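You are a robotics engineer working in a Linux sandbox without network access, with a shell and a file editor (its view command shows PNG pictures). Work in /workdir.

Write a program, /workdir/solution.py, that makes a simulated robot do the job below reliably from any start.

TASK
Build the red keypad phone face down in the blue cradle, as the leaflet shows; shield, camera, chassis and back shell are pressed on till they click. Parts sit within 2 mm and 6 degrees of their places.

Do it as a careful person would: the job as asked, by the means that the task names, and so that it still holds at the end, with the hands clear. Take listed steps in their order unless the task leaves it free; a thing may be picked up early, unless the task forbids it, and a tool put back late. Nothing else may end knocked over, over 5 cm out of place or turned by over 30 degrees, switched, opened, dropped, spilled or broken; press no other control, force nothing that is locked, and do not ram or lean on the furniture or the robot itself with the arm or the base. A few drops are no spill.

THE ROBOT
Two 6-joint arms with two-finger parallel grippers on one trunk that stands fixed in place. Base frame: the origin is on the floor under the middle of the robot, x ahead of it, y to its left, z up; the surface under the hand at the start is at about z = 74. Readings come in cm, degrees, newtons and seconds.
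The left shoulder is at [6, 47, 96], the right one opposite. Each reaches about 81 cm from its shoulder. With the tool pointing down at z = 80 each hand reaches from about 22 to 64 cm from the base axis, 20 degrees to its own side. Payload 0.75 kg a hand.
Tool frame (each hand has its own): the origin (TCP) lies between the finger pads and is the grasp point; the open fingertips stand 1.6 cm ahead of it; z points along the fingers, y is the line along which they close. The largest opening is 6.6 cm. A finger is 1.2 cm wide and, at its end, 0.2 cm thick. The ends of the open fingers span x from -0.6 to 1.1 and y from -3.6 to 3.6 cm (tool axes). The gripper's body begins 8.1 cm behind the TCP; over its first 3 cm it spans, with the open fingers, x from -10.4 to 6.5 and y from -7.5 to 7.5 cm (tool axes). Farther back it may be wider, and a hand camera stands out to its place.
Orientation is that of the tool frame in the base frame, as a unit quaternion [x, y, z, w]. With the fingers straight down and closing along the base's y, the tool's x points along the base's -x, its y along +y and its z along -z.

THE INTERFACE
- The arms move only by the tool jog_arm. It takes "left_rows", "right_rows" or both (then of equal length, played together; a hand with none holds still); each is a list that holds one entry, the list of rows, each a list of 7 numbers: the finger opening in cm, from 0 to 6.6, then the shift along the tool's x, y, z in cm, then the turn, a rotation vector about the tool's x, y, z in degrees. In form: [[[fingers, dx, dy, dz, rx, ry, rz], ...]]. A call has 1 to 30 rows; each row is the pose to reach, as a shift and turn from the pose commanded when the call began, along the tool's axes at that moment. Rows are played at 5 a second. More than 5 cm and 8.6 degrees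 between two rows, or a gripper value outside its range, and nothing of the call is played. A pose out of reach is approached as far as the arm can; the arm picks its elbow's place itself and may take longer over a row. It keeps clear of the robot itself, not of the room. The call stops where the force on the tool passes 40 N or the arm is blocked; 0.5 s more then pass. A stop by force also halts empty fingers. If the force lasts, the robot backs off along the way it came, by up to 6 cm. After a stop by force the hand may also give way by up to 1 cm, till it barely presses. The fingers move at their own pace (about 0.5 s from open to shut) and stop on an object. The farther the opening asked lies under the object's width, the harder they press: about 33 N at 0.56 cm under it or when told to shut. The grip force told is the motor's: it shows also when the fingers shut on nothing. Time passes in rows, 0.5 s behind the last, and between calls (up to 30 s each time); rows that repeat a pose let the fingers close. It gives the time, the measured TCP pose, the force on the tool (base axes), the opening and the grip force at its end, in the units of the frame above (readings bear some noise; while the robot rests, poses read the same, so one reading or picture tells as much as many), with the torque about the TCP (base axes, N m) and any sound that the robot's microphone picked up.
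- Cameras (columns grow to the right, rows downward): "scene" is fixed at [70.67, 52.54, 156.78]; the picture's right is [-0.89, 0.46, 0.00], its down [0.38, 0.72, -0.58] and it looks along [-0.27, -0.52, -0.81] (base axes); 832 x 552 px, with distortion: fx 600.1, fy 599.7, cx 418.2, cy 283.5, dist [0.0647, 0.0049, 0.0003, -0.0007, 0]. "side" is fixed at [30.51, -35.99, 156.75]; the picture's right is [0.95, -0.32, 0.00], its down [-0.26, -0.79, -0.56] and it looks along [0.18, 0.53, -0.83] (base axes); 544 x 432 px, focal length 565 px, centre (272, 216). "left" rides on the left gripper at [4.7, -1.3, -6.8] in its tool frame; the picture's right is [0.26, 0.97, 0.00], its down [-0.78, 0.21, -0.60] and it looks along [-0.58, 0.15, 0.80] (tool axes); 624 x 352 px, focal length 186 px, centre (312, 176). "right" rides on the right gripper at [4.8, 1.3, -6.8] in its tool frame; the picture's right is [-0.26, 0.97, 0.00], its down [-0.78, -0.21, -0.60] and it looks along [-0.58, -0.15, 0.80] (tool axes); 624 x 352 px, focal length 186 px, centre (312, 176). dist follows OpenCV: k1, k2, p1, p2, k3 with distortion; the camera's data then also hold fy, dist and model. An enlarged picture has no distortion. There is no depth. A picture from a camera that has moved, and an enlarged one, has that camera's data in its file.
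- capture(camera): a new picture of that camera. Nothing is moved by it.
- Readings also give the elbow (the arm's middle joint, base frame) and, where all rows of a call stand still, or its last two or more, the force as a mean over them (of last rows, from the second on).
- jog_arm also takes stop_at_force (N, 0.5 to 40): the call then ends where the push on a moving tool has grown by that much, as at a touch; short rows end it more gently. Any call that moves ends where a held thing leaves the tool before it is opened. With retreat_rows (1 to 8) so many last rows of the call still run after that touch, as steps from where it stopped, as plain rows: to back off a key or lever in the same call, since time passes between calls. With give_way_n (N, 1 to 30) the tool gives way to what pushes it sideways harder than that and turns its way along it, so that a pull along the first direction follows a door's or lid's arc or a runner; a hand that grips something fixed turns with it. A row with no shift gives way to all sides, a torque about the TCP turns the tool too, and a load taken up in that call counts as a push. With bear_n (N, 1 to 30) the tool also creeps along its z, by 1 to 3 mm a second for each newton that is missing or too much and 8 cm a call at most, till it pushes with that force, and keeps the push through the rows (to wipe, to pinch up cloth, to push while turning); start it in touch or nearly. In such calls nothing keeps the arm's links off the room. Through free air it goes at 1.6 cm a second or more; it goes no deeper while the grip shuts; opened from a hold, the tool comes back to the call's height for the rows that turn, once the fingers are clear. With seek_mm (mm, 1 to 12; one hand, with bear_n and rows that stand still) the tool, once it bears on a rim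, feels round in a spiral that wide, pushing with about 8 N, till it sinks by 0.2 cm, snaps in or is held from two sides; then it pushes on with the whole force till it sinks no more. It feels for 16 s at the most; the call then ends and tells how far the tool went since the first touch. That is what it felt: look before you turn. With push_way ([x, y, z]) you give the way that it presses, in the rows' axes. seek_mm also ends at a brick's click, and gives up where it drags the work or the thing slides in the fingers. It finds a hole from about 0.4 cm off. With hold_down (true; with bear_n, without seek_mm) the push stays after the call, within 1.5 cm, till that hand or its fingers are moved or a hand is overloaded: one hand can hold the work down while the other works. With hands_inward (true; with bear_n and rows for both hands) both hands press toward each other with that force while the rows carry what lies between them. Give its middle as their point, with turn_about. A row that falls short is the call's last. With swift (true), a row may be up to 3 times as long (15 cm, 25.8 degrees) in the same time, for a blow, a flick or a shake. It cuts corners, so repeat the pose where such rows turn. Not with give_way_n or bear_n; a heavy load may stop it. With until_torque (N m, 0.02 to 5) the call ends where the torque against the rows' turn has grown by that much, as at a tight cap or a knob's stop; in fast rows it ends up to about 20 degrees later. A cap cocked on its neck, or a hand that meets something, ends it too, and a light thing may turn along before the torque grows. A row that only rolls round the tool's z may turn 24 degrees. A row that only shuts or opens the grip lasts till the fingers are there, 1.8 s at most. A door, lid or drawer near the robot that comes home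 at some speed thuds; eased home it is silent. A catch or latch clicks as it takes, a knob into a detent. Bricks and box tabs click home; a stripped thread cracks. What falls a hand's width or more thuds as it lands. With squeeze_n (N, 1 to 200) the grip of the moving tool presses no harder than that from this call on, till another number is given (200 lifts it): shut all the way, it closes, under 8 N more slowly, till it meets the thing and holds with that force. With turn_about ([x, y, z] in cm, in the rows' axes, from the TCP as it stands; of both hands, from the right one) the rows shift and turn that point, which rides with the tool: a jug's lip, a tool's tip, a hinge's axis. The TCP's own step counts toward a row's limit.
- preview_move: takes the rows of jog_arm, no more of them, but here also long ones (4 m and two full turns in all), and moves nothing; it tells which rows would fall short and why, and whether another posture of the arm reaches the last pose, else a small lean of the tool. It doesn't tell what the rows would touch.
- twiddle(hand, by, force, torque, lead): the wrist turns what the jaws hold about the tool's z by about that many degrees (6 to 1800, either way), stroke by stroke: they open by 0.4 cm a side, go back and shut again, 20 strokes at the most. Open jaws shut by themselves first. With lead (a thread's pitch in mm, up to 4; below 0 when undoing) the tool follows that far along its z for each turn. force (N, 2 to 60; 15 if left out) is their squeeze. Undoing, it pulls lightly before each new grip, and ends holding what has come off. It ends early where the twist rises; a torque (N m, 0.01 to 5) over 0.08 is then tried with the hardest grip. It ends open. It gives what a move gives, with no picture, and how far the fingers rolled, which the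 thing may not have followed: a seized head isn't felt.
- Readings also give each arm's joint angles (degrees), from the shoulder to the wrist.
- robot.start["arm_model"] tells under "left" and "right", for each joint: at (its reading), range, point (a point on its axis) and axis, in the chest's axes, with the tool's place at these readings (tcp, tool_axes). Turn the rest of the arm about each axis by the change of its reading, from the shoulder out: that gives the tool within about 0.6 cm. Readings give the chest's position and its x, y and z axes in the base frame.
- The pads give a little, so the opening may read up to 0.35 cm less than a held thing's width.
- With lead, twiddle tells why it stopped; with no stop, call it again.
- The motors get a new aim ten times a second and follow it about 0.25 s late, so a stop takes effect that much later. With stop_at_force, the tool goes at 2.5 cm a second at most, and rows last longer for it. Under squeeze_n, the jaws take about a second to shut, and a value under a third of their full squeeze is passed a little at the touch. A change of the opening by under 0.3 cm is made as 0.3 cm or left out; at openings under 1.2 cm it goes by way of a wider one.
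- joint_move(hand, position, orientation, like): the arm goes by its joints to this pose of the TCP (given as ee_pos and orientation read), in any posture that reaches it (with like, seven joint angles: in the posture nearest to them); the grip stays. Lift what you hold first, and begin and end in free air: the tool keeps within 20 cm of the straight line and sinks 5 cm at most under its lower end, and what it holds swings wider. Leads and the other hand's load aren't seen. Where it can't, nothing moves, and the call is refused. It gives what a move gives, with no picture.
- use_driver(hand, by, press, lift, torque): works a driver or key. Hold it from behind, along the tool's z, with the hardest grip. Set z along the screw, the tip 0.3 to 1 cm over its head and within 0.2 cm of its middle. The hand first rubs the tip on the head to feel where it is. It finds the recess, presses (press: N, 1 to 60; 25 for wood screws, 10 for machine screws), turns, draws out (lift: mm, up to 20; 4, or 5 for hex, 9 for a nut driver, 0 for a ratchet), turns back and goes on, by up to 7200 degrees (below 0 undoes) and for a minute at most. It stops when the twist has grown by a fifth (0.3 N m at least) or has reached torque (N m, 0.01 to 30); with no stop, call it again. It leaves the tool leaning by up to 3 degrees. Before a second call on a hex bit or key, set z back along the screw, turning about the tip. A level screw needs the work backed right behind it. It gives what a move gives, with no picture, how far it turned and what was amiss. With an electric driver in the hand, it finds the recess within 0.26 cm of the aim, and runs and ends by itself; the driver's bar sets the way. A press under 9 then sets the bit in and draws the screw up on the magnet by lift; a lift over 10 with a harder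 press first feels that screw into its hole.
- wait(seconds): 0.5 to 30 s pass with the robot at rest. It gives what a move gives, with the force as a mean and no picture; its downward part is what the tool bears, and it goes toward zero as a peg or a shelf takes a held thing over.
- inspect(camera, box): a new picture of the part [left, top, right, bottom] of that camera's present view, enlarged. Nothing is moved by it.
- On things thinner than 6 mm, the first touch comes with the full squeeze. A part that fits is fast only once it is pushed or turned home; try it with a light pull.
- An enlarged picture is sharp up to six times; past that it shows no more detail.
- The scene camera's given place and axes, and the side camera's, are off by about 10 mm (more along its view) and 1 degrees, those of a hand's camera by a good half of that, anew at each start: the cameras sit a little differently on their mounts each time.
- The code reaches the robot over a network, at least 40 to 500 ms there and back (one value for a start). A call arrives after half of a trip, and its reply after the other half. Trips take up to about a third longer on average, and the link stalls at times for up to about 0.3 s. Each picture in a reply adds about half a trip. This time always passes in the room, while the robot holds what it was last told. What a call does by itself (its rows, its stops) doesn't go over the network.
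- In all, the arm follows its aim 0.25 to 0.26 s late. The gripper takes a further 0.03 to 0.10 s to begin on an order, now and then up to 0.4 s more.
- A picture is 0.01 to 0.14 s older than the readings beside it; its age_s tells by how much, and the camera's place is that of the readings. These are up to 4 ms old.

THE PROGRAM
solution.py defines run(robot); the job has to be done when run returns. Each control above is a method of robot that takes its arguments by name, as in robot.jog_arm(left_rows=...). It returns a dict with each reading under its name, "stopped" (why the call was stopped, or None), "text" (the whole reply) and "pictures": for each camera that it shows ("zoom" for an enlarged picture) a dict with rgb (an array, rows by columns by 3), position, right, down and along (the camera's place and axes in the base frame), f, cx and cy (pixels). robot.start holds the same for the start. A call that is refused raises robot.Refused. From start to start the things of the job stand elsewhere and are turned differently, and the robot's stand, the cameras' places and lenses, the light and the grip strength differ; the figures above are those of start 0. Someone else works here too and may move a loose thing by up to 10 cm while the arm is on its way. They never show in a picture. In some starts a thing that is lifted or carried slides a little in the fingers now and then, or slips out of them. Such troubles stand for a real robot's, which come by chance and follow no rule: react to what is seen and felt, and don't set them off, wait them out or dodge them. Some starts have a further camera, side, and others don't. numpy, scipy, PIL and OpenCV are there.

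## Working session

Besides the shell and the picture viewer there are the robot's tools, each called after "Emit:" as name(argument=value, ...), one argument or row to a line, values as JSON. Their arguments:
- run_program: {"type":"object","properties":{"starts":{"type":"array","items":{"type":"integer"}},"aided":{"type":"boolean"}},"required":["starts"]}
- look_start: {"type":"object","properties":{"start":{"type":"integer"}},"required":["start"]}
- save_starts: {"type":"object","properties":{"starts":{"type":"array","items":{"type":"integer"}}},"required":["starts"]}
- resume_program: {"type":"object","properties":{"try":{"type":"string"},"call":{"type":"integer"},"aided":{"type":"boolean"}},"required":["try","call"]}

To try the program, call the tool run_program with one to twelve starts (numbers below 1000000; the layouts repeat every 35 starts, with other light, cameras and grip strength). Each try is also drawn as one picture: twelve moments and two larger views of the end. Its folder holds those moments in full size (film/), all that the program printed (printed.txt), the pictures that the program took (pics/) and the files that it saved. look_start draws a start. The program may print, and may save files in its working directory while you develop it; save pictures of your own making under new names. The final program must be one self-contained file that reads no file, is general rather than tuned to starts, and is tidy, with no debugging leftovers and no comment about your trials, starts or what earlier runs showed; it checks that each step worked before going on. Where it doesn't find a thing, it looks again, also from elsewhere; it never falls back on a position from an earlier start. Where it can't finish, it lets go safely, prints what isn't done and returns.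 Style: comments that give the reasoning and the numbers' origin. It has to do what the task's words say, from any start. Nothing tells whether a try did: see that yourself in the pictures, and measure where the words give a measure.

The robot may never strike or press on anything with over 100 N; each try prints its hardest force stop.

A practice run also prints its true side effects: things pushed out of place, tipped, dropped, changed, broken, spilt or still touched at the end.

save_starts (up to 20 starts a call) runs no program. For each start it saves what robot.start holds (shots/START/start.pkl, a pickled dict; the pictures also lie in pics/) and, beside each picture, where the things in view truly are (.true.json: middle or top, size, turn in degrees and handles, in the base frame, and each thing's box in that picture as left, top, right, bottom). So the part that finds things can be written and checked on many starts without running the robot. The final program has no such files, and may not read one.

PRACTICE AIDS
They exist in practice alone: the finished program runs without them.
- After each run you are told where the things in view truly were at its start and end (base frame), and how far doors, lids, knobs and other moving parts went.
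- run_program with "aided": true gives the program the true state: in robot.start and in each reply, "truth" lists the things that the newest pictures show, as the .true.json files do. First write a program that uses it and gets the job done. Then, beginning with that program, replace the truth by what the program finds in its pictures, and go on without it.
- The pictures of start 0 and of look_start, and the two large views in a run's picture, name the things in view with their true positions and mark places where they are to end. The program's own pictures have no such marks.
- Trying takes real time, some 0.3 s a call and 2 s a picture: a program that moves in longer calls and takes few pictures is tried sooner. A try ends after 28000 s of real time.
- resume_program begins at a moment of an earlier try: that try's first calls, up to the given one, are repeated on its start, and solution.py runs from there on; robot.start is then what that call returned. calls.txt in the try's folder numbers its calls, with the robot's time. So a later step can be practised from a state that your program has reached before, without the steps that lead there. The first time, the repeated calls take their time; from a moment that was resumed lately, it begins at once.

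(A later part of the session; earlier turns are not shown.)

```bash
cd /workdir; d=$(ls -d runs/* | tail -1); cat $d/printed.txt | cut -c1-1200; ls $d/pics | wc -l
```

```text
/workdir/runs/005_start0 3.13.15 (main, Aug  5 2026, 12:25:43) [GCC 15.3.0] 2 True
left cmd [  9.56 -21.97 -17.82] got [  9.71 -21.65 -17.59] rot [0. 0. 0.] F [-5.1, 3.9, 0.1] q [36.5, 48.8, 0.0, 58.8, 0.1, 72.9, 36.2] t 3.6 2.03 None
t: 3.6
left_ee_pos: [50.15, 14.32, 82.23]
left_orientation: [0.001, 1.0, 0.002, -0.004]
left_ft_force: [-5.1, 3.9, 0.1]
left_torque: [-0.07, -0.05, -0.04]
left_finger_gap: 6.59
left_grasp_force: 0.1
left_joint angles: [36.5, 48.8, 0.0, 58.8, 0.1, 72.9, 36.2]
left_elbow: [27.28, 31.29, 111.3]
right_ee_pos: [34.88, -5.9, 98.77]
right_orientation: [-0.001, 1.0, -0.005, -0.005]
right_ft_force: [0.8, 0.7, 0.7]
right_torque: [-0.07, 0.0, -0.01]
right_finger_gap: 6.59
right_grasp_force: 0.0
right_joint angles: [54.9, 30.9, 0.0, 59.0, 0.1, 90.9, 54.8]
right_elbow: [17.79, -30.19, 118.71]
left joints allow a turn about the tool's z of: [210.0, -130.0]
chest position: [-0.01, -0.01, 96.01]
chest axes: [[1.0, 0.0, 0.0], [0.0, 1.0, 0.0], [0.0, 0.0, 1.0]]
{'stopped': None, 't': 3.6, 'left_ee_pos': [50.15, 14.32, 82.23], 'left_orientation': [0.001, 1.0, 0.002, -0.004], 'left_ft_force': [-5.1, 3.9, 0.1], 'left_torque': [-0.07, -0.05, -0.04], 'left_finger_gap': 6.59, 'left_grasp_force': 0.1, 'left_joint angles': [36.5, 48.8, 0.0, 58.8, 0.1, 72.9, 36.2], 'left_elbow': [27.28, 31.29, 111.3], 'right_ee_pos': [34.88, -5.9, 98.77], 'right_orientation': [-0.001, 1.0, -0.005, -0.005], 'right_ft_force': [0.8, 0.7, 0.7], 'right_torque': [-0.07, 0.0, -0.01], 'right_finger_gap': 6.59, 'right_grasp_force': 0.0, 'right_joint angles': [54.9, 30.9, 0.0, 59.0, 0.1, 90.9, 54.8], 'right_elbow': [17.79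, -30.19, 118.71], "left joints allow a turn about the tool's z of": [210.0, -130.0], 'chest position': [-0.01, -0.01, 96.01], 'chest axes': [[1.0, 0.0, 0.0], [0.0, 1.0, 0.0], [0.0, 0.0, 1.0]], 'pictures': []}
t: 5.3
left_ee_pos: [50.16, 14.23, 82.21]
left_orientation: [0.001, 1.0, 0.002, -0.004]
left_ft_force: [-4.8, 3.6, 0.6]
left_mean force: [-5.5, 4.16, 0.26]
left_torque: [-0.06, -0.06, -0.01]
left_finger_gap: 6.59
left_grasp_force: 0.1
left_joint angles: [36.5, 48.9, 0.0, 58.6, 0.1, 73.0, 36.3]
left_elbow: [27.3, 31.21, 111.2]
right_ee_pos: [34.88, -5.9, 98.77]
right_orientation: [-0.001, 1.0, -0.005, -0.005]
right_ft_force: [0.5, 0.4, 0.5]
right_mean force: [0.31, 0.42, 0.25]
right_torque: [-0.05, 0.01, 0.01]
right_finger_gap: 6.59
right_grasp_force: 0.1
right_joint angles: [54.9, 30.9, 0.0, 59.0, 0.1, 90.9, 54.8]
right_elbow: [17.79, -30.19, 118.71]
chest position: [-0.01, -0.01, 96.01]
chest axes: [[1.0, 0.0, 0.0], [0.0, 1.0, 0.0], [0.0, 0.0, 1.0]]
left cmd [0.1 0.  0. ] got [ 0.09 -0.04 -0.04] rot [0. 0. 0.] F [-5.0, 4.4, 0.3] q [36.5, 49.2, 0.0, 58.1, 0.1, 73.2, 36.3] t 6.2 1.24 None
left cmd [0.1 0.  0. ] got [ 0.06 -0.07  0.07] rot [0. 0. 0.] F [-5.6, 4.5, 0.6] q [36.5, 49.4, 0.0, 57.6, 0.1, 73.5, 36.3] t 7.1 0.61 None
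left cmd [0.1 0.  0. ] got [ 0.05 -0.04 -0.02] rot [0. 0. 0.] F [-4.8, 3.7, 0.8] q [36.5, 49.6, 0.0, 57.3, 0.1, 73.6, 36.3] t 8.0 0.56 None
left cmd [0.1 0.  0. ] got [ 0.06 -0.01 -0.02] rot [0. 0. 0.] F [-6.0, 4.2, 0.1] q [36.5, 49.8, 0.0, 57.0, 0.1, 73.7, 36.3] t 8.9 0.56 None
left cmd [0.1 0.  0. ] got [ 0.09 -0.07  0.  ] rot [0. 0. 0.] F [-5.7, 4.4, -0.5] q [36.5, 50.0, 0.0, 56.6, 0.1, 73.9, 36.3] t 9.8 0.73 None
left cmd [0.1 0.  0. ] got [ 0.08 -0.06  0.06] rot [0. 0. 0.] F [-6.1, 4.3, 0.9] q [36.5, 50.2, 0.0, 56.1, 0.1, 74.2, 36.3] t 10.6 0.67 None
left cmd [0.1 0.  0. ] got [ 0.08  0.04 -0.11] rot [0. 0. 0.] F [-5.7, 4.1, 1.0] q [36.4, 50.5, 0.0, 55.8, 0.1, 74.3, 36.2] t 11.5 1.35 None
left cmd [0.1 0.  0. ] got [ 0.07 -0.05  0.06] rot [0. 0. 0.] F [-4.6, 3.5, 0.6] q [36.4, 50.6, 0.0, 55.4, 0.1, 74.5, 36.2] t 12.4 0.53 None
left cmd [-0.1  0.   0. ] got [0.02 0.   0.  ] rot [0. 0. 0.] F [-4.5, 3.8, 1.0] q [36.4, 50.6, 0.0, 55.3, 0.1, 74.5, 36.2] t 13.3 0.56 None
left cmd [-0.1  0.   0. ] got [ 0.01  0.   -0.01] rot [0. 0. 0.] F [-0.3, -0.4, 1.2] q [36.4, 50.6, 0.0, 55.3, 0.1, 74.5, 36.2] t 14.2 0.57 None
left cmd [-0.1  0.   0. ] got [-0.11  0.07 -0.23] rot [ 0.115  0.114 -0.   ] F [2.2, -1.1, 0.8] q [36.4, 50.7, 0.0, 55.7, 0.1, 74.3, 36.2] t 15.1 0.54 None
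left cmd [-0.1  0.   0. ] got [-0.08  0.08 -0.13] rot [ 0.115  0.114 -0.   ] F [2.4, -1.3, 1.3] q [36.4, 50.7, 0.0, 56.0, 0.1, 74.2, 36.2] t 15.9 0.58 None
left cmd [-0.1  0.   0. ] got [-0.16  0.1  -0.32] rot [0.115 0.344 0.001] F [2.6, -1.5, -0.3] q [36.4, 50.7, 0.0, 56.6, 0.1, 73.9, 36.2] t 16.8 1.23 None
left cmd [-0.1  0.   0. ] got [-0.04 -0.04 -0.01] rot [0. 0. 0.] F [2.7, -1.5, -0.5] q [36.5, 50.7, 0.0, 56.6, 0.1, 73.9, 36.3] t 17.7 0.58 None
left cmd [-0.1  0.   0. ] got [-0.19  0.05 -0.23] rot [ 0.229  0.229 -0.001] F [4.3, -3.2, 0.3] q [36.6, 50.7, 0.0, 57.1, 0.1, 73.8, 36.4] t 18.6 0.54 None
left cmd [-0.1  0.   0. ] got [-0.2   0.06 -0.27] rot [ 0.229  0.229 -0.001] F [3.8, -3.0, -0.3] q [36.6, 50.7, 0.0, 57.6, 0.1, 73.5, 36.5] t 19.5 0.54 None
left cmd [-0.1  0.   0. ] got [-0.04  0.02 -0.03] rot [0. 0. 0.] F [4.0, -3.9, 0.0] q [36.6, 50.7, 0.0, 57.7, 0.1, 73.5, 36.5] t 20.4 0.55 None
left cmd [-0.1  0.   0. ] got [-0.16  0.07 -0.23] rot [0.115 0.229 0.001] F [5.0, -4.6, -0.3] q [36.7, 50.7, 0.0, 58.2, 0.1, 73.3, 36.5] t 21.2 0.54 None
left cmd [0.3 0.  0. ] got [ 0.08 -0.06  0.12] rot [-0.    -0.115 -0.001] F [-3.6, 2.0, -1.1] q [36.7, 50.6, 0.0, 58.0, 0.1, 73.3, 36.5] t 22.1 1.26 None
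left cmd [0.3 0.  0. ] got [ 0.25 -0.17  0.47] rot [-0.344 -0.458  0.   ] F [-4.5, 2.4, -0.7] q [36.7, 50.6, 0.0, 57.1, 0.1, 73.8, 36.5] t 23.1 0.67 None
left cmd [0.3 0.  0. ] got [ 0.45 -0.21  0.76] rot [-0.344 -0.687 -0.001] F [-5.9, 4.3, 0.4] q [36.6, 50.6, 0.0, 55.6, 0.1, 74.5, 36.4] t 23.9 0.73 None
left cmd [-0.3  0.   0. ] got [-0.08  0.08 -0.23] rot [0.    0.229 0.001] F [2.0, -1.9, 0.7] q [36.6, 50.6, 0.0, 56.0, 0.1, 74.3, 36.4] t 24.8 0.63 None
left cmd [-0.3  0.   0. ] got [-0.29  0.25 -0.63] rot [ 0.459  0.572 -0.   ] F [3.1, -3.3, -0.2] q [36.6, 50.7, 0.0, 57.2, 0.1, 73.7, 36.4] t 25.7 0.61 None
left cmd [-0.3  0.   0. ] got [-0.41  0.06 -0.46] rot [0.229 0.343 0.   ] F [5.2, -3.5, -0.5] q [36.7, 50.7, 0.0, 58.2, 0.1, 73.2, 36.6] t 26.8 0.66 None

left cmd [0.  0.1 0. ] got [-0.09  0.07 -0.15] rot [0.115 0.229 0.001] F [4.7, -4.3, -1.2] q [36.7, 50.6, 0.0, 58.5, 0.1, 73.1, 36.6] t 27.6 1.27 None
left cmd [0.  0.1 0. ] got [-0.15  0.12 -0.27] rot [ 0.115  0.114 -0.001] F [5.1, -4.8, -1.4] q [36.7, 50.6, 0.0, 59.0, 0.1, 72.8, 36.6] t 28.6 0.62 None
left cmd [0.  0.1 0. ] got [-0.01  0.01 -0.01] rot [0. 0. 0.] F [5.6, -4.1, -1.7] q [36.7, 50.6, 0.0, 59.1, 0.1, 72.8, 36.6] t 29.5 0.55 None
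left cmd [0.  0.1 0. ] got [-0.03  0.03 -0.03] rot [ 0.115 -0.    -0.002] F [5.7, -4.8, -0.8] q [36.7, 50.6, 0.0, 59.2, 0.1, 72.7, 36.6] t 30.4 0.57 None
left cmd [0.  0.1 0. ] got [-0.05  0.16 -0.13] rot [0.117 0.227 0.116] F [4.6, -4.4, -1.2] q [36.6, 50.6, 0.0, 59.6, 0.1, 72.6, 36.5] t 31.3 0.56 None
left cmd [0.  0.1 0. ] got [-0.06  0.04 -0.01] rot [0. 0. 0.] F [5.9, -4.8, -2.2] q [36.6, 50.4, 0.0, 60.0, 0.1, 72.4, 36.5] t 32.2 0.54 None
left cmd [0.  0.1 0. ] got [ 0.07  0.12 -0.02] rot [-0.002  0.002 -0.115] F [7.2, -5.0, -1.8] q [36.5, 50.3, 0.0, 60.0, 0.1, 72.4, 36.3] t 33.0 1.26 None
left cmd [0.  0.1 0. ] got [-0.07  0.16 -0.09] rot [0. 0. 0.] F [6.4, -4.8, -1.5] q [36.4, 50.2, 0.0, 60.6, 0.1, 72.1, 36.2] t 34.1 0.87 None
left cmd [ 0.  -0.1  0. ] got [0.   0.   0.02] rot [0. 0. 0.] F [1.9, -1.3, -2.1] q [36.4, 50.1, 0.0, 60.6, 0.0, 72.0, 36.2] t 35.0 0.63 None
left cmd [ 0.  -0.1  0. ] got [ 0.02 -0.03  0.06] rot [0. 0. 0.] F [1.4, -0.6, -1.6] q [36.4, 50.1, 0.0, 60.6, 0.0, 72.0, 36.2] t 35.9 0.67 None
left cmd [ 0.  -0.1  0. ] got [ 0.   -0.01  0.04] rot [0. 0. 0.] F [-0.7, 0.7, -1.9] q [36.4, 50.0, 0.0, 60.6, 0.0, 72.1, 36.2] t 36.8 0.57 None
left cmd [ 0.  -0.1  0. ] got [ 0.11 -0.06  0.25] rot [-0.115 -0.229 -0.001] F [-1.8, 1.4, -0.9] q [36.4, 50.0, 0.0, 60.2, 0.0, 72.3, 36.2] t 37.7 0.64 None
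left cmd [ 0.  -0.1  0. ] got [ 0.08 -0.13  0.17] rot [-0.229 -0.114  0.002] F [-1.7, 1.5, -1.1] q [36.5, 50.0, 0.0, 59.9, 0.0, 72.4, 36.3] t 38.5 1.33 None
left cmd [ 0.  -0.1  0. ] got [ 0.03 -0.12  0.09] rot [-0.115 -0.114  0.001] F [-1.8, 1.7, -2.3] q [36.5, 49.9, 0.0, 59.7, 0.0, 72.5, 36.4] t 39.4 0.67 None
left cmd [ 0.  -0.1  0. ] got [ 0.09 -0.16  0.23] rot [-0.    -0.229 -0.002] F [-1.9, 2.3, -1.7] q [36.6, 49.9, 0.0, 59.3, 0.0, 72.7, 36.4] t 40.3 0.55 None
left cmd [ 0.  -0.1  0. ] got [-0.03 -0.12  0.13] rot [-0.115 -0.114  0.   ] F [-2.9, 2.1, -1.5] q [36.7, 49.9, 0.0, 59.1, 0.0, 72.8, 36.6] t 41.2 0.51 None
left cmd [ 0.  -0.1  0. ] got [ 0.1  -0.13  0.25] rot [-0.115 -0.229 -0.001] F [-3.7, 2.4, -0.8] q [36.8, 49.9, 0.0, 58.6, 0.0, 73.0, 36.7] t 42.1 0.51 None
left cmd [ 0.  -0.1  0. ] got [ 0.07 -0.13  0.1 ] rot [-0.115 -0.114  0.   ] F [-2.5, 2.7, -0.4] q [36.9, 49.9, 0.0, 58.4, 0.0, 73.1, 36.7] t 43.0 0.52 None
left cmd [0.  0.3 0. ] got [-0.13  0.05 -0.15] rot [0.115 0.229 0.001] F [5.0, -3.7, 1.3] q [36.9, 49.9, 0.0, 58.6, 0.0, 73.0, 36.7] t 43.8 1.27 None
left cmd [0.  0.3 0. ] got [-0.14  0.29 -0.39] rot [0.229 0.343 0.   ] F [4.5, -3.8, -0.1] q [36.7, 49.9, 0.0, 59.4, 0.0, 72.7, 36.6] t 44.7 0.56 None
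left cmd [0.  0.3 0. ] got [ 0.01  0.35 -0.28] rot [0.115 0.229 0.001] F [5.8, -3.9, -0.7] q [36.4, 49.9, 0.0, 59.9, 0.0, 72.4, 36.3] t 45.6 0.58 None
left cmd [ 0.  -0.3  0. ] got [-0.04  0.02 -0.09] rot [ 0.115 -0.    -0.002] F [-1.7, 1.4, -1.6] q [36.4, 49.9, 0.0, 60.2, 0.0, 72.2, 36.3] t 46.5 0.52 None
left cmd [ 0.  -0.3  0. ] got [ 0.1  -0.22  0.38] rot [-0.229 -0.343 -0.   ] F [-2.1, 1.1, -1.9] q [36.6, 49.8, 0.0, 59.6, 0.0, 72.6, 36.4] t 47.4 0.54 None
left cmd [ 0.  -0.3  0. ] got [ 0.06 -0.39  0.42] rot [-0.229 -0.229  0.001] F [-3.2, 2.7, -0.6] q [36.9, 49.8, 0.0, 58.8, 0.0, 73.0, 36.7] t 48.3 0.62 None

left cmd [0.  0.  0.1] got [ 0.01 -0.12  0.19] rot [0. 0. 0.] F [-3.1, 3.8, -1.6] q [36.9, 49.8, 0.0, 58.4, 0.0, 73.3, 36.8] t 49.2 1.33 None
left cmd [0.  0.  0.1] got [-0.01 -0.01  0.03] rot [0. 0. 0.] F [-2.7, 1.9, 0.1] q [36.9, 49.8, 0.0, 58.3, 0.0, 73.4, 36.8] t 50.1 0.62 None
left cmd [0.  0.  0.1] got [ 0.01 -0.01  0.02] rot [0. 0. 0.] F [-1.4, 1.5, 0.0] q [37.0, 49.8, 0.0, 58.3, 0.0, 73.4, 36.8] t 51.0 0.65 None
left cmd [0.  0.  0.1] got [-0.02  0.01  0.03] rot [ 0.115 -0.    -0.001] F [-2.6, 2.2, -1.5] q [37.0, 49.8, 0.0, 58.3, 0.0, 73.6, 36.8] t 51.9 0.6 None
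left cmd [0.  0.  0.1] got [-0.01  0.01  0.02] rot [0. 0. 0.] F [-1.1, 1.0, -1.1] q [37.0, 49.8, 0.0, 58.2, 0.0, 73.7, 36.8] t 52.8 0.57 None
left cmd [0.  0.  0.1] got [-0.04  0.03  0.04] rot [ 0.115  0.114 -0.   ] F [-2.4, 2.1, -0.9] q [37.0, 49.8, 0.0, 58.2, 0.0, 73.8, 36.8] t 53.7 0.58 None
left cmd [0.  0.  0.1] got [-0.01  0.01  0.05] rot [-0.114  0.115  0.003] F [-3.6, 2.4, -0.4] q [37.0, 49.7, 0.0, 58.1, 0.0, 74.0, 36.8] t 54.6 1.5 None
left cmd [0.  0.  0.1] got [ 0.06 -0.08  0.22] rot [-0.    -0.115 -0.001] F [-2.8, 2.1, -0.8] q [37.0, 49.7, 0.0, 57.7, 0.0, 74.3, 36.8] t 55.5 0.6 None
left cmd [ 0.   0.  -0.1] got [ 0.02 -0.01  0.02] rot [-0.    -0.115 -0.001] F [2.9, -1.0, -1.0] q [37.0, 49.7, 0.0, 57.6, 0.0, 74.4, 36.8] t 56.3 0.73 None
left cmd [ 0.   0.  -0.1] got [ 0.01 -0.02  0.  ] rot [0. 0. 0.] F [2.8, -1.6, 0.3] q [37.0, 49.7, 0.0, 57.7, 0.0, 74.3, 36.8] t 57.2 0.69 None
left cmd [ 0.   0.  -0.1] got [ 0.02 -0.02  0.  ] rot [-0.    -0.115 -0.001] F [2.3, -1.3, 0.0] q [37.0, 49.7, 0.0, 57.7, 0.0, 74.2, 36.8] t 58.1 0.55 None
left cmd [ 0.   0.  -0.1] got [ 0.01  0.02 -0.01] rot [-0.115  0.     0.001] F [1.1, -1.6, 0.6] q [37.0, 49.7, 0.0, 57.7, 0.0, 74.1, 36.8] t 59.0 0.63 None
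left cmd [ 0.   0.  -0.1] got [ 0.02 -0.02  0.  ] rot [0. 0. 0.] F [0.0, -0.5, -0.3] q [37.0, 49.7, 0.0, 57.7, 0.0, 74.1, 36.8] t 59.9 1.61 None
left cmd [ 0.   0.  -0.1] got [ 0.09 -0.04 -0.01] rot [-0.229 -0.229  0.   ] F [2.3, -2.4, 0.8] q [37.0, 49.7, 0.0, 57.7, 0.0, 73.8, 36.8] t 60.8 0.68 None
left cmd [ 0.   0.  -0.1] got [-0.01  0.01 -0.02] rot [0. 0. 0.] F [0.7, -0.2, 0.0] q [37.0, 49.7, 0.0, 57.8, 0.0, 73.8, 36.8] t 61.6 0.59 None
left cmd [ 0.   0.  -0.1] got [ 0.03 -0.03  0.  ] rot [-0.    -0.115 -0.001] F [1.5, -0.6, 0.5] q [37.0, 49.7, 0.0, 57.8, 0.0, 73.6, 36.8] t 62.5 0.66 None
left cmd [ 0.   0.  -0.1] got [ 0.02 -0.06 -0.1 ] rot [-0.115 -0.114  0.   ] F [3.7, -2.0, -0.3] q [37.0, 49.7, 0.0, 57.9, 0.0, 73.3, 36.8] t 63.4 0.68 None
left cmd [ 0.   0.  -0.1] got [ 0.    0.   -0.03] rot [0. 0. 0.] F [1.3, 0.0, 0.4] q [37.0, 49.7, 0.0, 57.9, 0.0, 73.3, 36.8] t 64.3 0.61 None
left cmd [0.  0.  0.3] got [-0.01  0.01  0.  ] rot [0. 0. 0.] F [-0.6, -0.2, 0.3] q [37.0, 49.7, 0.0, 58.0, 0.0, 73.2, 36.8] t 65.2 1.31 None
left cmd [0.  0.  0.3] got [-0.1   0.11  0.01] rot [0.23  0.344 0.   ] F [-0.8, 1.8, -0.7] q [37.0, 49.7, 0.0, 58.0, 0.0, 73.7, 36.8] t 66.1 0.55 None
left cmd [0.  0.  0.3] got [-0.1   0.08  0.  ] rot [ 0.229  0.229 -0.   ] F [-1.2, 1.9, -0.7] q [37.0, 49.7, 0.0, 58.0, 0.0, 74.0, 36.8] t 67.0 0.55 None
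left cmd [ 0.   0.  -0.3] got [ 0.   -0.01  0.02] rot [0. 0. 0.] F [-0.2, 1.2, -0.5] q [37.0, 49.7, 0.0, 57.9, 0.0, 74.1, 36.8] t 67.9 0.55 None
left cmd [ 0.   0.  -0.3] got [ 0.06 -0.08  0.02] rot [-0.115 -0.114  0.   ] F [0.0, 0.0, 0.7] q [37.0, 49.7, 0.0, 57.9, 0.0, 73.8, 36.8] t 68.8 0.66 None
left cmd [ 0.   0.  -0.3] got [ 0.12 -0.06 -0.01] rot [-0.344 -0.343  0.001] F [-0.2, -0.2, 0.5] q [37.0, 49.7, 0.0, 57.9, 0.0, 73.4, 36.8] t 69.6 0.56 None

1.3358547687530518 taken ['stopped', 'text', 'taken', 'pictures'] {'position': array([45.22, 12.63, 88.52]), 'right': array([-0.254,  0.967,  0.016]), 'down': array([0.784, 0.196, 0.589]), 'along': array([ 0.567,  0.162, -0.808]), 'f': 186.1, 'cx': 312.0, 'cy': 176.0, 'age_s': 0.019}
0.5752584934234619 2.98 times; it has an f, cx and cy of its own ['stopped', 'text', '2.98 times; it has an f, cx and cy of its own', 'pictures'] {'position': array([45.22, 12.63, 88.52]), 'right': array([-0.254,  0.967,  0.016]), 'down': array([0.784, 0.196, 0.59 ]), 'along': array([ 0.567,  0.162, -0.808]), 'f': 555.1, 'cx': 312.0, 'cy': 176.0, 'age_s': 0.045}
12
```

```bash
mkdir -p /workdir/src && cd /workdir
cat > src/kin.py <<'E'
import numpy as np
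from scipy.spatial.transform import Rotation as Rot
np.set_printoptions(precision=3,suppress=True,linewidth=220)
J6=[0,1,3,4,5,6]
def T_(R=np.eye(3),p=(0,0,0)):
    T=np.eye(4); T[:3,:3]=R; T[:3,3]=p; return T
def inv(T):
    return T_(T[:3,:3].T,-T[:3,:3].T@T[:3,3])
def rot(v):
    return Rot.from_rotvec(v,degrees=True).as_matrix()
def rv(R):
    return Rot.from_matrix(R).as_rotvec(degrees=True)
class Kin:
    def __init__(s,start,h):
        m=start['arm_model'][h]; s.h=h
        s.at=np.array(m['at'])[J6]; s.rng=np.array(m['range'])[J6]
        c=np.array([0,0,96.0])
        s.pt=np.array(m['point'])[J6]+c; s.ax=np.array(m['axis'])[J6]; s.ax/=np.linalg.norm(s.ax,axis=1)[:,None]
        s.T0=T_(Rot.from_matrix(np.array(m['tool_axes']).T).as_matrix(),np.array(m['tcp'])+c)
    def fk(s,q,jac=False):
        T=np.eye(4); A=[];P=[]
        for i in range(6):
            A.append(T[:3,:3]@s.ax[i]); P.append(T[:3,:3]@s.pt[i]+T[:3,3])
            R=rot(s.ax[i]*(q[i]-s.at[i])); T=T@T_(R,s.pt[i]-R@s.pt[i])
        T=T@s.T0
        if not jac: return T
        A=np.array(A);P=np.array(P)
        return T,np.vstack([np.cross(A,T[:3,3]-P).T*np.pi/180,A.T])
    def ik(s,T,q):
        q=np.array(q,float)
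        for _ in range(50):
            F,J=s.fk(q,True); e=np.r_[T[:3,3]-F[:3,3],rv(T[:3,:3]@F[:3,:3].T)]
            if np.abs(e).max()<1e-5: break
            d=np.linalg.solve(J.T@J+1e-5*np.eye(6),J.T@e); q+=d*min(1,15/np.abs(d).max())
        return q
    def read(s,r):
        return T_(Rot.from_quat(r[s.h+'_orientation']).as_matrix(),r[s.h+'_ee_pos'])
    def qread(s,r):
        q0=np.array(r[s.h+'_joint angles'])[J6]; T=s.read(r)
        F,J=s.fk(q0,True); e=np.r_[T[:3,3]-F[:3,3],rv(T[:3,:3]@F[:3,:3].T)]
        W=np.r_[[1/0.01]*3,[1/0.04]*3]
        A=np.vstack([J*W[:,None],np.eye(6)/0.035]); b=np.r_[e*W,np.zeros(6)]
        return q0+np.linalg.lstsq(A,b,rcond=None)[0]
def tool(p,yaw=0,pitch=0):
    # pitch>0: fingertips point to +x (rotated by yaw); flip by yaw 180 with negative pitch
    return T_(rot([0,0,yaw])@rot([0,-pitch,0])@np.diag([-1.,1,-1]),p)
class Arm:
    def __init__(s,robot,h,log):
        s.robot=robot; s.h=h; s.k=Kin(robot.start,h); s.r=robot.start; s.log=log
        s.cmd=s.k.read(s.r); s.qc=s.k.ik(s.cmd,s.k.qread(s.r)); s.g=6.6
    def q(s): return s.k.qread(s.r)
    def rows(s,Ts,g=None,**kw):
        if g is not None: s.g=g
        rows=[]
        for T in Ts:
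            D=inv(s.cmd)@T; rows.append([float(s.g),*map(float,D[:3,3]),*map(float,rv(D[:3,:3]))])
        s.r=s.robot.jog_arm(**{s.h+'_rows':[rows]},**kw); s.cmd=Ts[-1]
        for T in Ts: s.qc=s.k.ik(T,s.qc)
        s.log.append(dict(h=s.h,qc=s.qc.copy(),q=s.q(),r={k:v for k,v in s.r.items() if k!='pictures'},cmd=s.cmd))
        return s.r
    def goto(s,T,g=None,hold=0,step=3,**kw):
        d=rv(T[:3,:3]@s.cmd[:3,:3].T); dp=T[:3,3]-s.cmd[:3,3]
        n=int(max(1,np.ceil(np.linalg.norm(dp)/step),np.ceil(np.linalg.norm(d)/7.5)))
        Ts=[T_(rot(d*(i+1)/n)@s.cmd[:3,:3],s.cmd[:3,3]+dp*(i+1)/n) for i in range(n)]+[T]*hold
        for i in range(0,len(Ts),30): s.rows(Ts[i:i+30],g,**kw)
        return s.r
    def goq(s,q,hold=0,**kw): return s.goto(s.k.fk(q),hold=hold,**kw)
    def jm(s,T,like=None):
        kw={} if like is None else dict(like=[float(x) for x in np.insert(like,2,0)])
        s.r=s.robot.joint_move(hand=s.h,position=T[:3,3].tolist(),orientation=Rot.from_matrix(T[:3,:3]).as_quat().tolist(),**kw)
        s.cmd=T; s.qc=s.k.ik(T,s.q())
        s.log.append(dict(h=s.h,qc=s.qc.copy(),q=s.q(),r={k:v for k,v in s.r.items() if k!='pictures'},cmd=s.cmd))
        return s.r
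E
cat > solution.py <<'E'
import sys,pickle,time
sys.path.insert(0,'/workdir/src')
from kin import *
def run(robot):
    log=[]; t0=time.time(); print('wall',t0%10000)
    a=Arm(robot,'left',log)
    r=a.jm(tool([52,12,86],0,25)); print(r['text'][:200]); print(a.qc,a.q()-a.qc,time.time()-t0)
    r=a.jm(tool([52,12,86],180,-30)); print(a.qc,a.q()-a.qc,time.time()-t0)
    for cam in ('scene','side'):
        if cam in robot.start['pictures']:
            c=robot.start['pictures'][cam]; d=np.array([48,12,92])-c['position']; z=d@c['along']; u=c['cx']+c['f']*(d@c['right'])/z; v=c['cy']+c['f']*(d@c['down'])/z
            w=c['f']*16/z
            try: robot.inspect(camera=cam,box=[int(u-w*1.3),int(v-w),int(u+w*1.3),int(v+w)])
            except Exception as e: print(e)
    robot.capture(camera='left')
    q0=a.qc.copy()
    for s in list(np.arange(1,13)*0.15)+list(1.8-np.arange(1,21)*0.15)+[-0.6,0,0.6,1.2,0.6,0,-0.6,-1.2,2,-2,1.5,-1.5,1,-1,0.5,-0.5,0]:
        a.goq(q0+s)
    print(robot.preview_move(left_rows=[[[6.6,0,0,2*i,0,0,0] for i in range(1,4)]])['text'])
    print(robot.preview_move(left_rows=[[[6.6,1.0*i,0,0,0,0,0] for i in range(1,20)]])['text'])
    print(time.time()-t0)
    pickle.dump(log,open('log.pkl','wb'))
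E
```

```text
(no output)
```

Emit:
run_program(
  starts=[0,2,4],
)

```text
start 0: the program ran to its end; ended at 52 s after 56 calls; force stops 0; side effects: none; picture: runs/006_start0/film.png
truly, at the start (base frame, cm): front housing middle [53.0, 22.0, 75.6], turned -90.0 degrees; display module middle [40.3, 38.5, 75.3], turned -90.0 degrees; rubber keypad middle [40.5, 22.0, 75.4], turned -90.0 degrees; earpiece capsule middle [44.2, 27.2, 74.6], turned -84.0 degrees; blue microphone middle [39.7, -5.8, 74.6], turned -101.0 degrees; green main board middle [53.0, 2.0, 75.3], turned -90.0 degrees; brass buzzer motor middle [44.9, 3.8, 74.6], turned -85.0 degrees; round loudspeaker middle [49.7, 37.2, 74.7], turned -84.0 degrees; white torch lamp middle [39.9, 31.5, 74.7], turned -92.0 degrees; yellow battery middle [40.3, -12.4, 75.4], turned -86.0 degrees; processor shield middle [40.5, -1.3, 75.3], turned -90.0 degrees; camera module middle [54.1, -15.0, 74.9], turned -112.0 degrees; grey chassis middle [53.0, 31.0, 75.7], turned -90.0 degrees; red back shell middle [53.0, -7.0, 75.5], turned -90.0 degrees; stage clip middle [40.3, -26.0, 75.8], turned -90.0 degrees; microscope column middle [57.0, -24.8, 83.3], turned -90.0 degrees
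truly, at the end (base frame, cm): front housing middle [53.0, 22.0, 75.6], turned -90.0 degrees; display module middle [40.3, 38.5, 75.3], turned -90.0 degrees; rubber keypad middle [40.5, 22.0, 75.4], turned -90.0 degrees; earpiece capsule middle [44.2, 27.2, 74.6], turned -84.0 degrees; blue microphone middle [39.7, -5.8, 74.6], turned -101.0 degrees; green main board middle [53.0, 2.0, 75.3], turned -90.0 degrees; brass buzzer motor middle [44.9, 3.8, 74.6], turned -85.0 degrees; round loudspeaker middle [49.7, 37.2, 74.7], turned -84.0 degrees; white torch lamp middle [39.9, 31.5, 74.7], turned -92.0 degrees; yellow battery middle [40.3, -12.4, 75.4], turned -86.0 degrees; processor shield middle [40.5, -1.3, 75.3], turned -90.0 degrees; camera module middle [54.1, -15.0, 74.9], turned -112.0 degrees; grey chassis middle [53.0, 31.0, 75.7], turned -90.0 degrees; red back shell middle [53.0, -7.0, 75.5], turned -90.0 degrees; keypad phone leaflet middle [77.8, 3.0, 87.3], turned -91.0 degrees; stage clip middle [40.3, -26.0, 75.8], turned -90.0 degrees
wall 3835.3049187660217
t: 1.6
left_ee_pos: [51.59, 12.47, 85.2]
left_orientation: [-0.002, 0.978, 0.009, 0.206]
left_ft_force: [-4.4, 3.9, 0.0]
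left_torque: [0.04, 0.04, 0.02]
left_finger_gap: 6.59
left_grasp_force: 0.0
lef
[ 42.974  39.218  73.042 -21.715  51.012  54.213] [-0.066  0.303  0.755  0.151  0.504  0.115] 1.0732595920562744
[  44.182   37.721   77.514  -28.978   46.054 -118.948] [-0.116  1.969 -0.209  0.278  0.382  0.269] 3.1327545642852783
every row is in reach
left hand would fall short: row 14, 15, 16, 17, 18, 19 (row 14: the arm is stretched; short by 0.8 cm and 0.0 degrees; no clear posture reaches the last pose from here; it does with the tool turned by [-18.0, -21.0, -11.0] degrees about the base axes)
43.18768620491028

start 2: the program ran to its end; ended at 53 s after 56 calls; force stops 0; side effects: none; picture: runs/006_start2/film.png
truly, at the start (base frame, cm): front housing middle [53.0, 22.0, 75.6], turned -90.0 degrees; display module middle [40.5, 38.8, 75.3], turned -90.0 degrees; rubber keypad middle [40.5, 22.0, 75.4], turned -90.0 degrees; earpiece capsule middle [43.7, 27.0, 74.6], turned -116.0 degrees; blue microphone middle [41.8, -5.3, 74.6], turned -108.0 degrees; green main board middle [53.0, 2.0, 75.3], turned -90.0 degrees; brass buzzer motor middle [40.2, 5.0, 74.6], turned -89.0 degrees; round loudspeaker middle [54.8, 38.8, 74.7], turned -76.0 degrees; white torch lamp middle [42.1, 30.5, 74.7], turned -111.0 degrees; yellow battery middle [42.2, -12.1, 75.4], turned -86.0 degrees; processor shield middle [44.8, -0.8, 74.6], turned -89.0 degrees; camera module middle [50.4, -12.9, 74.9], turned -98.0 degrees; grey chassis middle [53.0, 31.0, 75.7], turned -90.0 degrees; red back shell middle [53.0, -7.0, 75.5], turned -90.0 degrees; stage clip middle [40.3, -26.0, 75.8], turned -90.0 degrees; microscope column middle [57.0, -24.8, 83.3], turned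 -90.0 degrees
truly, at the end (base frame, cm): front housing middle [53.0, 22.0, 75.6], turned -90.0 degrees; display module middle [40.5, 38.8, 75.3], turned -90.0 degrees; rubber keypad middle [40.5, 22.0, 75.4], turned -90.0 degrees; earpiece capsule middle [43.7, 27.0, 74.6], turned -116.0 degrees; blue microphone middle [41.8, -5.3, 74.6], turned -108.0 degrees; green main board middle [53.0, 2.0, 75.3], turned -90.0 degrees; brass buzzer motor middle [40.2, 5.0, 74.6], turned -89.0 degrees; round loudspeaker middle [54.8, 38.8, 74.7], turned -76.0 degrees; white torch lamp middle [42.1, 30.5, 74.7], turned -111.0 degrees; yellow battery middle [42.2, -12.1, 75.4], turned -86.0 degrees; processor shield middle [44.8, -0.8, 74.6], turned -89.0 degrees; camera module middle [50.4, -12.9, 74.9], turned -98.0 degrees; grey chassis middle [53.0, 31.0, 75.7], turned -90.0 degrees; red back shell middle [53.0, -7.0, 75.5], turned -90.0 degrees; keypad phone leaflet middle [71.5, 3.3, 87.3], turned -92.0 degrees; stage clip middle [40.3, -26.0, 75.8], turned -90.0 degrees
wall 3835.6832065582275
t: 1.5
left_ee_pos: [51.55, 12.5, 85.18]
left_orientation: [-0.001, 0.979, 0.01, 0.206]
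left_ft_force: [-3.2, 3.5, 0.0]
left_torque: [0.12, 0.09, 0.0]
left_finger_gap: 6.6
left_grasp_force: 0.1
left_j
[ 42.981  39.217  73.044 -21.713  51.015  54.209] [-0.063  0.301  0.772  0.194  0.604 -0.007] 1.004032850265503
[  44.188   37.734   77.48   -28.973   46.086 -118.962] [-0.079  2.082  0.129 -0.116  0.067  0.656] 2.965754985809326
every row is in reach
left hand would fall short: row 14, 15, 16, 17, 18, 19 (row 14: joint 2 at its end (1 is at the shoulder); short by 0.7 cm and 0.0 degrees; no clear posture reaches the last pose from here; it does with the tool turned by [-18.0, -21.0, -11.0] degrees about the base axes)
44.1195273399353

start 4: the program ran to its end; ended at 46 s after 56 calls; force stops 0; side effects: none; picture: runs/006_start4/film.png
truly, at the start (base frame, cm): front housing middle [53.0, 22.0, 75.6], turned -90.0 degrees; display module middle [40.5, 38.8, 75.3], turned -90.0 degrees; rubber keypad middle [40.5, 22.0, 75.4], turned -90.0 degrees; earpiece capsule middle [44.5, 34.2, 74.6], turned -94.0 degrees; blue microphone middle [46.8, -12.2, 74.6], turned -100.0 degrees; green main board middle [52.8, 1.9, 75.3], turned -90.0 degrees; brass buzzer motor middle [41.6, 5.0, 74.6], turned -87.0 degrees; round loudspeaker middle [56.4, 38.8, 74.7], turned -72.0 degrees; white torch lamp middle [40.9, 31.7, 74.7], turned -97.0 degrees; yellow battery middle [40.5, -12.2, 75.4], turned -90.0 degrees; processor shield middle [43.3, -0.4, 74.6], turned -113.0 degrees; camera module middle [51.9, -12.3, 74.9], turned -71.0 degrees; grey chassis middle [53.0, 31.0, 75.7], turned -90.0 degrees; red back shell middle [53.0, -7.0, 75.5], turned -90.0 degrees; stage clip middle [40.3, -26.0, 75.8], turned -90.0 degrees;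 microscope column middle [57.0, -24.8, 83.3], turned -90.0 degrees
truly, at the end (base frame, cm): front housing middle [53.0, 22.0, 75.6], turned -90.0 degrees; display module middle [40.5, 38.8, 75.3], turned -90.0 degrees; rubber keypad middle [40.5, 22.0, 75.4], turned -90.0 degrees; earpiece capsule middle [44.5, 34.2, 74.6], turned -94.0 degrees; blue microphone middle [46.8, -12.2, 74.6], turned -100.0 degrees; green main board middle [52.8, 1.9, 75.3], turned -90.0 degrees; brass buzzer motor middle [41.6, 5.0, 74.6], turned -87.0 degrees; round loudspeaker middle [56.4, 38.8, 74.7], turned -72.0 degrees; white torch lamp middle [40.9, 31.7, 74.7], turned -97.0 degrees; yellow battery middle [40.5, -12.2, 75.4], turned -90.0 degrees; processor shield middle [43.3, -0.4, 74.6], turned -113.0 degrees; camera module middle [51.9, -12.3, 74.9], turned -71.0 degrees; grey chassis middle [53.0, 31.0, 75.7], turned -90.0 degrees; red back shell middle [53.0, -7.0, 75.5], turned -90.0 degrees; keypad phone leaflet middle [71.0, 14.8, 87.3], turned -91.0 degrees; stage clip middle [40.3, -26.0, 75.8], turned -90.0 degrees
wall 3835.300930738449
t: 1.4
left_ee_pos: [51.59, 12.52, 85.23]
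left_orientation: [0.0, 0.979, 0.009, 0.205]
left_ft_force: [-4.0, 3.4, 0.3]
left_torque: [0.06, 0.11, 0.04]
left_finger_gap: 6.61
left_grasp_force: 0.1
left_
[ 42.979  39.221  73.051 -21.712  51.007  54.206] [-0.138  0.242  0.763  0.327  0.59  -0.232] 1.0237431526184082
[  44.189   37.745   77.472  -28.97    46.085 -118.967] [-0.139  1.824 -0.076  0.238  0.419  0.232] 2.9014086723327637
every row is in reach
left hand would fall short: row 14, 15, 16, 17, 18, 19 (row 14: the arm is stretched; short by 0.8 cm and 0.0 degrees; no clear posture reaches the last pose from here; it does with the tool turned by [-18.0, -21.0, -11.0] degrees about the base axes)
38.21753239631653
```

```bash
cd /workdir; for d in $(ls -d runs/* | tail -3); do echo $d; cat $d/printed.txt | cut -c1-600; done; python3 -c "import matplotlib; print(matplotlib.__version__)"; pip list 2>/dev/null | head -40; which gcc cc g++
```

```text
runs/006_start0
wall 3835.3049187660217
t: 1.6
left_ee_pos: [51.59, 12.47, 85.2]
left_orientation: [-0.002, 0.978, 0.009, 0.206]
left_ft_force: [-4.4, 3.9, 0.0]
left_torque: [0.04, 0.04, 0.02]
left_finger_gap: 6.59
left_grasp_force: 0.0
lef
[ 42.974  39.218  73.042 -21.715  51.012  54.213] [-0.066  0.303  0.755  0.151  0.504  0.115] 1.0732595920562744
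[  44.182   37.721   77.514  -28.978   46.054 -118.948] [-0.116  1.969 -0.209  0.278  0.382  0.269] 3.1327545642852783
every row is in reach
left hand would fall short: row 14, 15, 16, 17, 18, 19 (row 14: the arm is stretched; short by 0.8 cm and 0.0 degrees; no clear posture reaches the last pose from here; it does with the tool turned by [-18.0, -21.0, -11.0] degrees about the base axes)
43.18768620491028
runs/006_start2
wall 3835.6832065582275
t: 1.5
left_ee_pos: [51.55, 12.5, 85.18]
left_orientation: [-0.001, 0.979, 0.01, 0.206]
left_ft_force: [-3.2, 3.5, 0.0]
left_torque: [0.12, 0.09, 0.0]
left_finger_gap: 6.6
left_grasp_force: 0.1
left_j
[ 42.981  39.217  73.044 -21.713  51.015  54.209] [-0.063  0.301  0.772  0.194  0.604 -0.007] 1.004032850265503
[  44.188   37.734   77.48   -28.973   46.086 -118.962] [-0.079  2.082  0.129 -0.116  0.067  0.656] 2.965754985809326
every row is in reach
left hand would fall short: row 14, 15, 16, 17, 18, 19 (row 14: joint 2 at its end (1 is at the shoulder); short by 0.7 cm and 0.0 degrees; no clear posture reaches the last pose from here; it does with the tool turned by [-18.0, -21.0, -11.0] degrees about the base axes)
44.1195273399353
runs/006_start4
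wall 3835.300930738449
t: 1.4
left_ee_pos: [51.59, 12.52, 85.23]
left_orientation: [0.0, 0.979, 0.009, 0.205]
left_ft_force: [-4.0, 3.4, 0.3]
left_torque: [0.06, 0.11, 0.04]
left_finger_gap: 6.61
left_grasp_force: 0.1
left_
[ 42.979  39.221  73.051 -21.712  51.007  54.206] [-0.138  0.242  0.763  0.327  0.59  -0.232] 1.0237431526184082
[  44.189   37.745   77.472  -28.97    46.085 -118.967] [-0.139  1.824 -0.076  0.238  0.419  0.232] 2.9014086723327637
every row is in reach
left hand would fall short: row 14, 15, 16, 17, 18, 19 (row 14: the arm is stretched; short by 0.8 cm and 0.0 degrees; no clear posture reaches the last pose from here; it does with the tool turned by [-18.0, -21.0, -11.0] degrees about the base axes)
38.21753239631653Traceback (most recent call last):
  File "<string>", line 1, in <module>
    import matplotlib; print(matplotlib.__version__)
    ^^^^^^^^^^^^^^^^^
ModuleNotFoundError: No module named 'matplotlib'
which: no gcc in (/usr/local/sbin:/usr/local/bin:/usr/sbin:/usr/bin:/sbin:/bin)
which: no cc in (/usr/local/sbin:/usr/local/bin:/usr/sbin:/usr/bin:/sbin:/bin)
which: no g++ in (/usr/local/sbin:/usr/local/bin:/usr/sbin:/usr/bin:/sbin:/bin)
```

```bash
cd /workdir; cat > src/plot.py <<'E'
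import cv2,numpy as np
COL=[(255,0,0),(0,140,0),(0,0,255),(200,0,200),(0,150,200),(120,120,0),(0,0,0),(128,128,128)]*4
def panel(curves,title='',W=420,H=300,dots=True):
    im=np.full((H,W,3),255,np.uint8)
    X=np.concatenate([np.asarray(c[0],float) for c in curves]);Y=np.concatenate([np.asarray(c[1],float) for c in curves])
    x0,x1,y0,y1=np.nanmin(X),np.nanmax(X)+1e-9,np.nanmin(Y),np.nanmax(Y)+1e-9
    f=lambda x,y:(int(45+(x-x0)/(x1-x0)*(W-55)),int(H-20-(y-y0)/(y1-y0)*(H-40)))
    def ticks(a,b):
        s=10**np.floor(np.log10((b-a)/3)); s*=[m for m in (1,2,5,10) if (b-a)/(s*m)<=8][0]
        return np.arange(np.ceil(a/s)*s,b,s)
    for t in ticks(x0,x1): cv2.line(im,f(t,y0),f(t,y1),(225,225,225)); cv2.putText(im,f'{t:.3g}',(f(t,y0)[0]-8,H-5),0,0.35,(0,0,0))
    for t in ticks(y0,y1): cv2.line(im,f(x0,t),f(x1,t),(225,225,225)); cv2.putText(im,f'{t:.3g}',(2,f(x0,t)[1]+3),0,0.35,(0,0,0))
    for c,col in zip(curves,COL):
        P=[f(x,y) for x,y in zip(c[0],c[1])]
        if len(c)<3: cv2.polylines(im,[np.array(P)],False,col,1,cv2.LINE_AA)
        if dots:
            for p in P: cv2.circle(im,p,2,col,-1)
    cv2.putText(im,title,(50,14),0,0.5,(0,0,0)); return im
def grid(ims,n,path=None):
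    h=max(i.shape[0] for i in ims);w=max(i.shape[1] for i in ims)
    ims=[cv2.copyMakeBorder(i,0,h-i.shape[0],0,w-i.shape[1],cv2.BORDER_CONSTANT) for i in ims]
    while len(ims)%n: ims.append(ims[0]*0)
    G=np.vstack([np.hstack(ims[i:i+n]) for i in range(0,len(ims),n)])
    if path: cv2.imwrite(path,G)
    return G
E
python3 - <<'E'
import sys; sys.path.insert(0,'src')
from plot import *; import pickle
L=[pickle.load(open(f'runs/006_start{s}/log.pkl','rb')) for s in (0,2,4)]
ims=[]
for j in range(6):
    ims.append(panel([([e['qc'][j]-l[1]['qc'][j] for e in l[1:]],[e['q'][j]-l[1]['qc'][j] for e in l[1:]]) for l in L],f'joint {j}'))
grid(ims,3,'v/a.png')
import glob
grid([cv2.resize(cv2.imread(f),(640,424)) for f in ['runs/006_start0/pics/001_zoom.png','runs/006_start2/pics/001_zoom.png','runs/006_start4/pics/001_zoom.png','runs/006_start0/pics/003_left.png']],2,'v/b.png')
E
```

```text
[ WARN:0@0.030] global loadsave.cpp:275 findDecoder imread_('runs/006_start0/pics/001_zoom.png'): can't open/read file: check file path/integrity
Traceback (most recent call last):
  File "<stdin>", line 9, in <module>
cv2.error: OpenCV(4.12.0) /io/opencv/modules/imgproc/src/resize.cpp:4208: error: (-215:Assertion failed) !ssize.empty() in function 'resize'
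```

View /workdir/v/a.png

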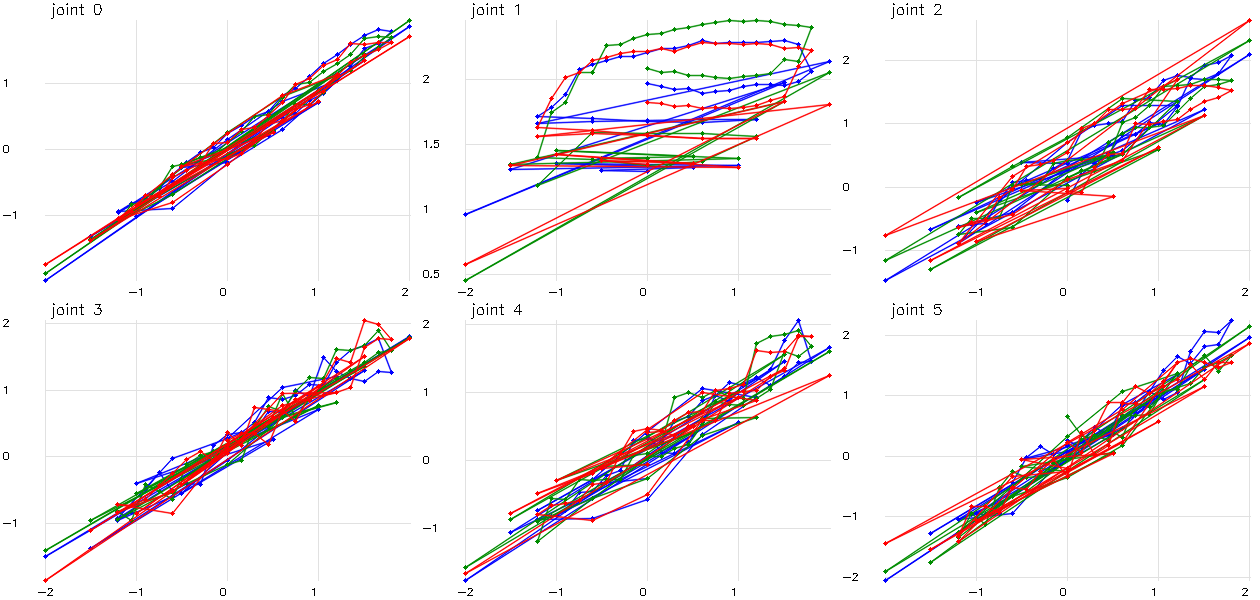

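View /workdir/v/b.png

```text
The path /workdir/v/b.png does not exist. Please provide a valid path.
```

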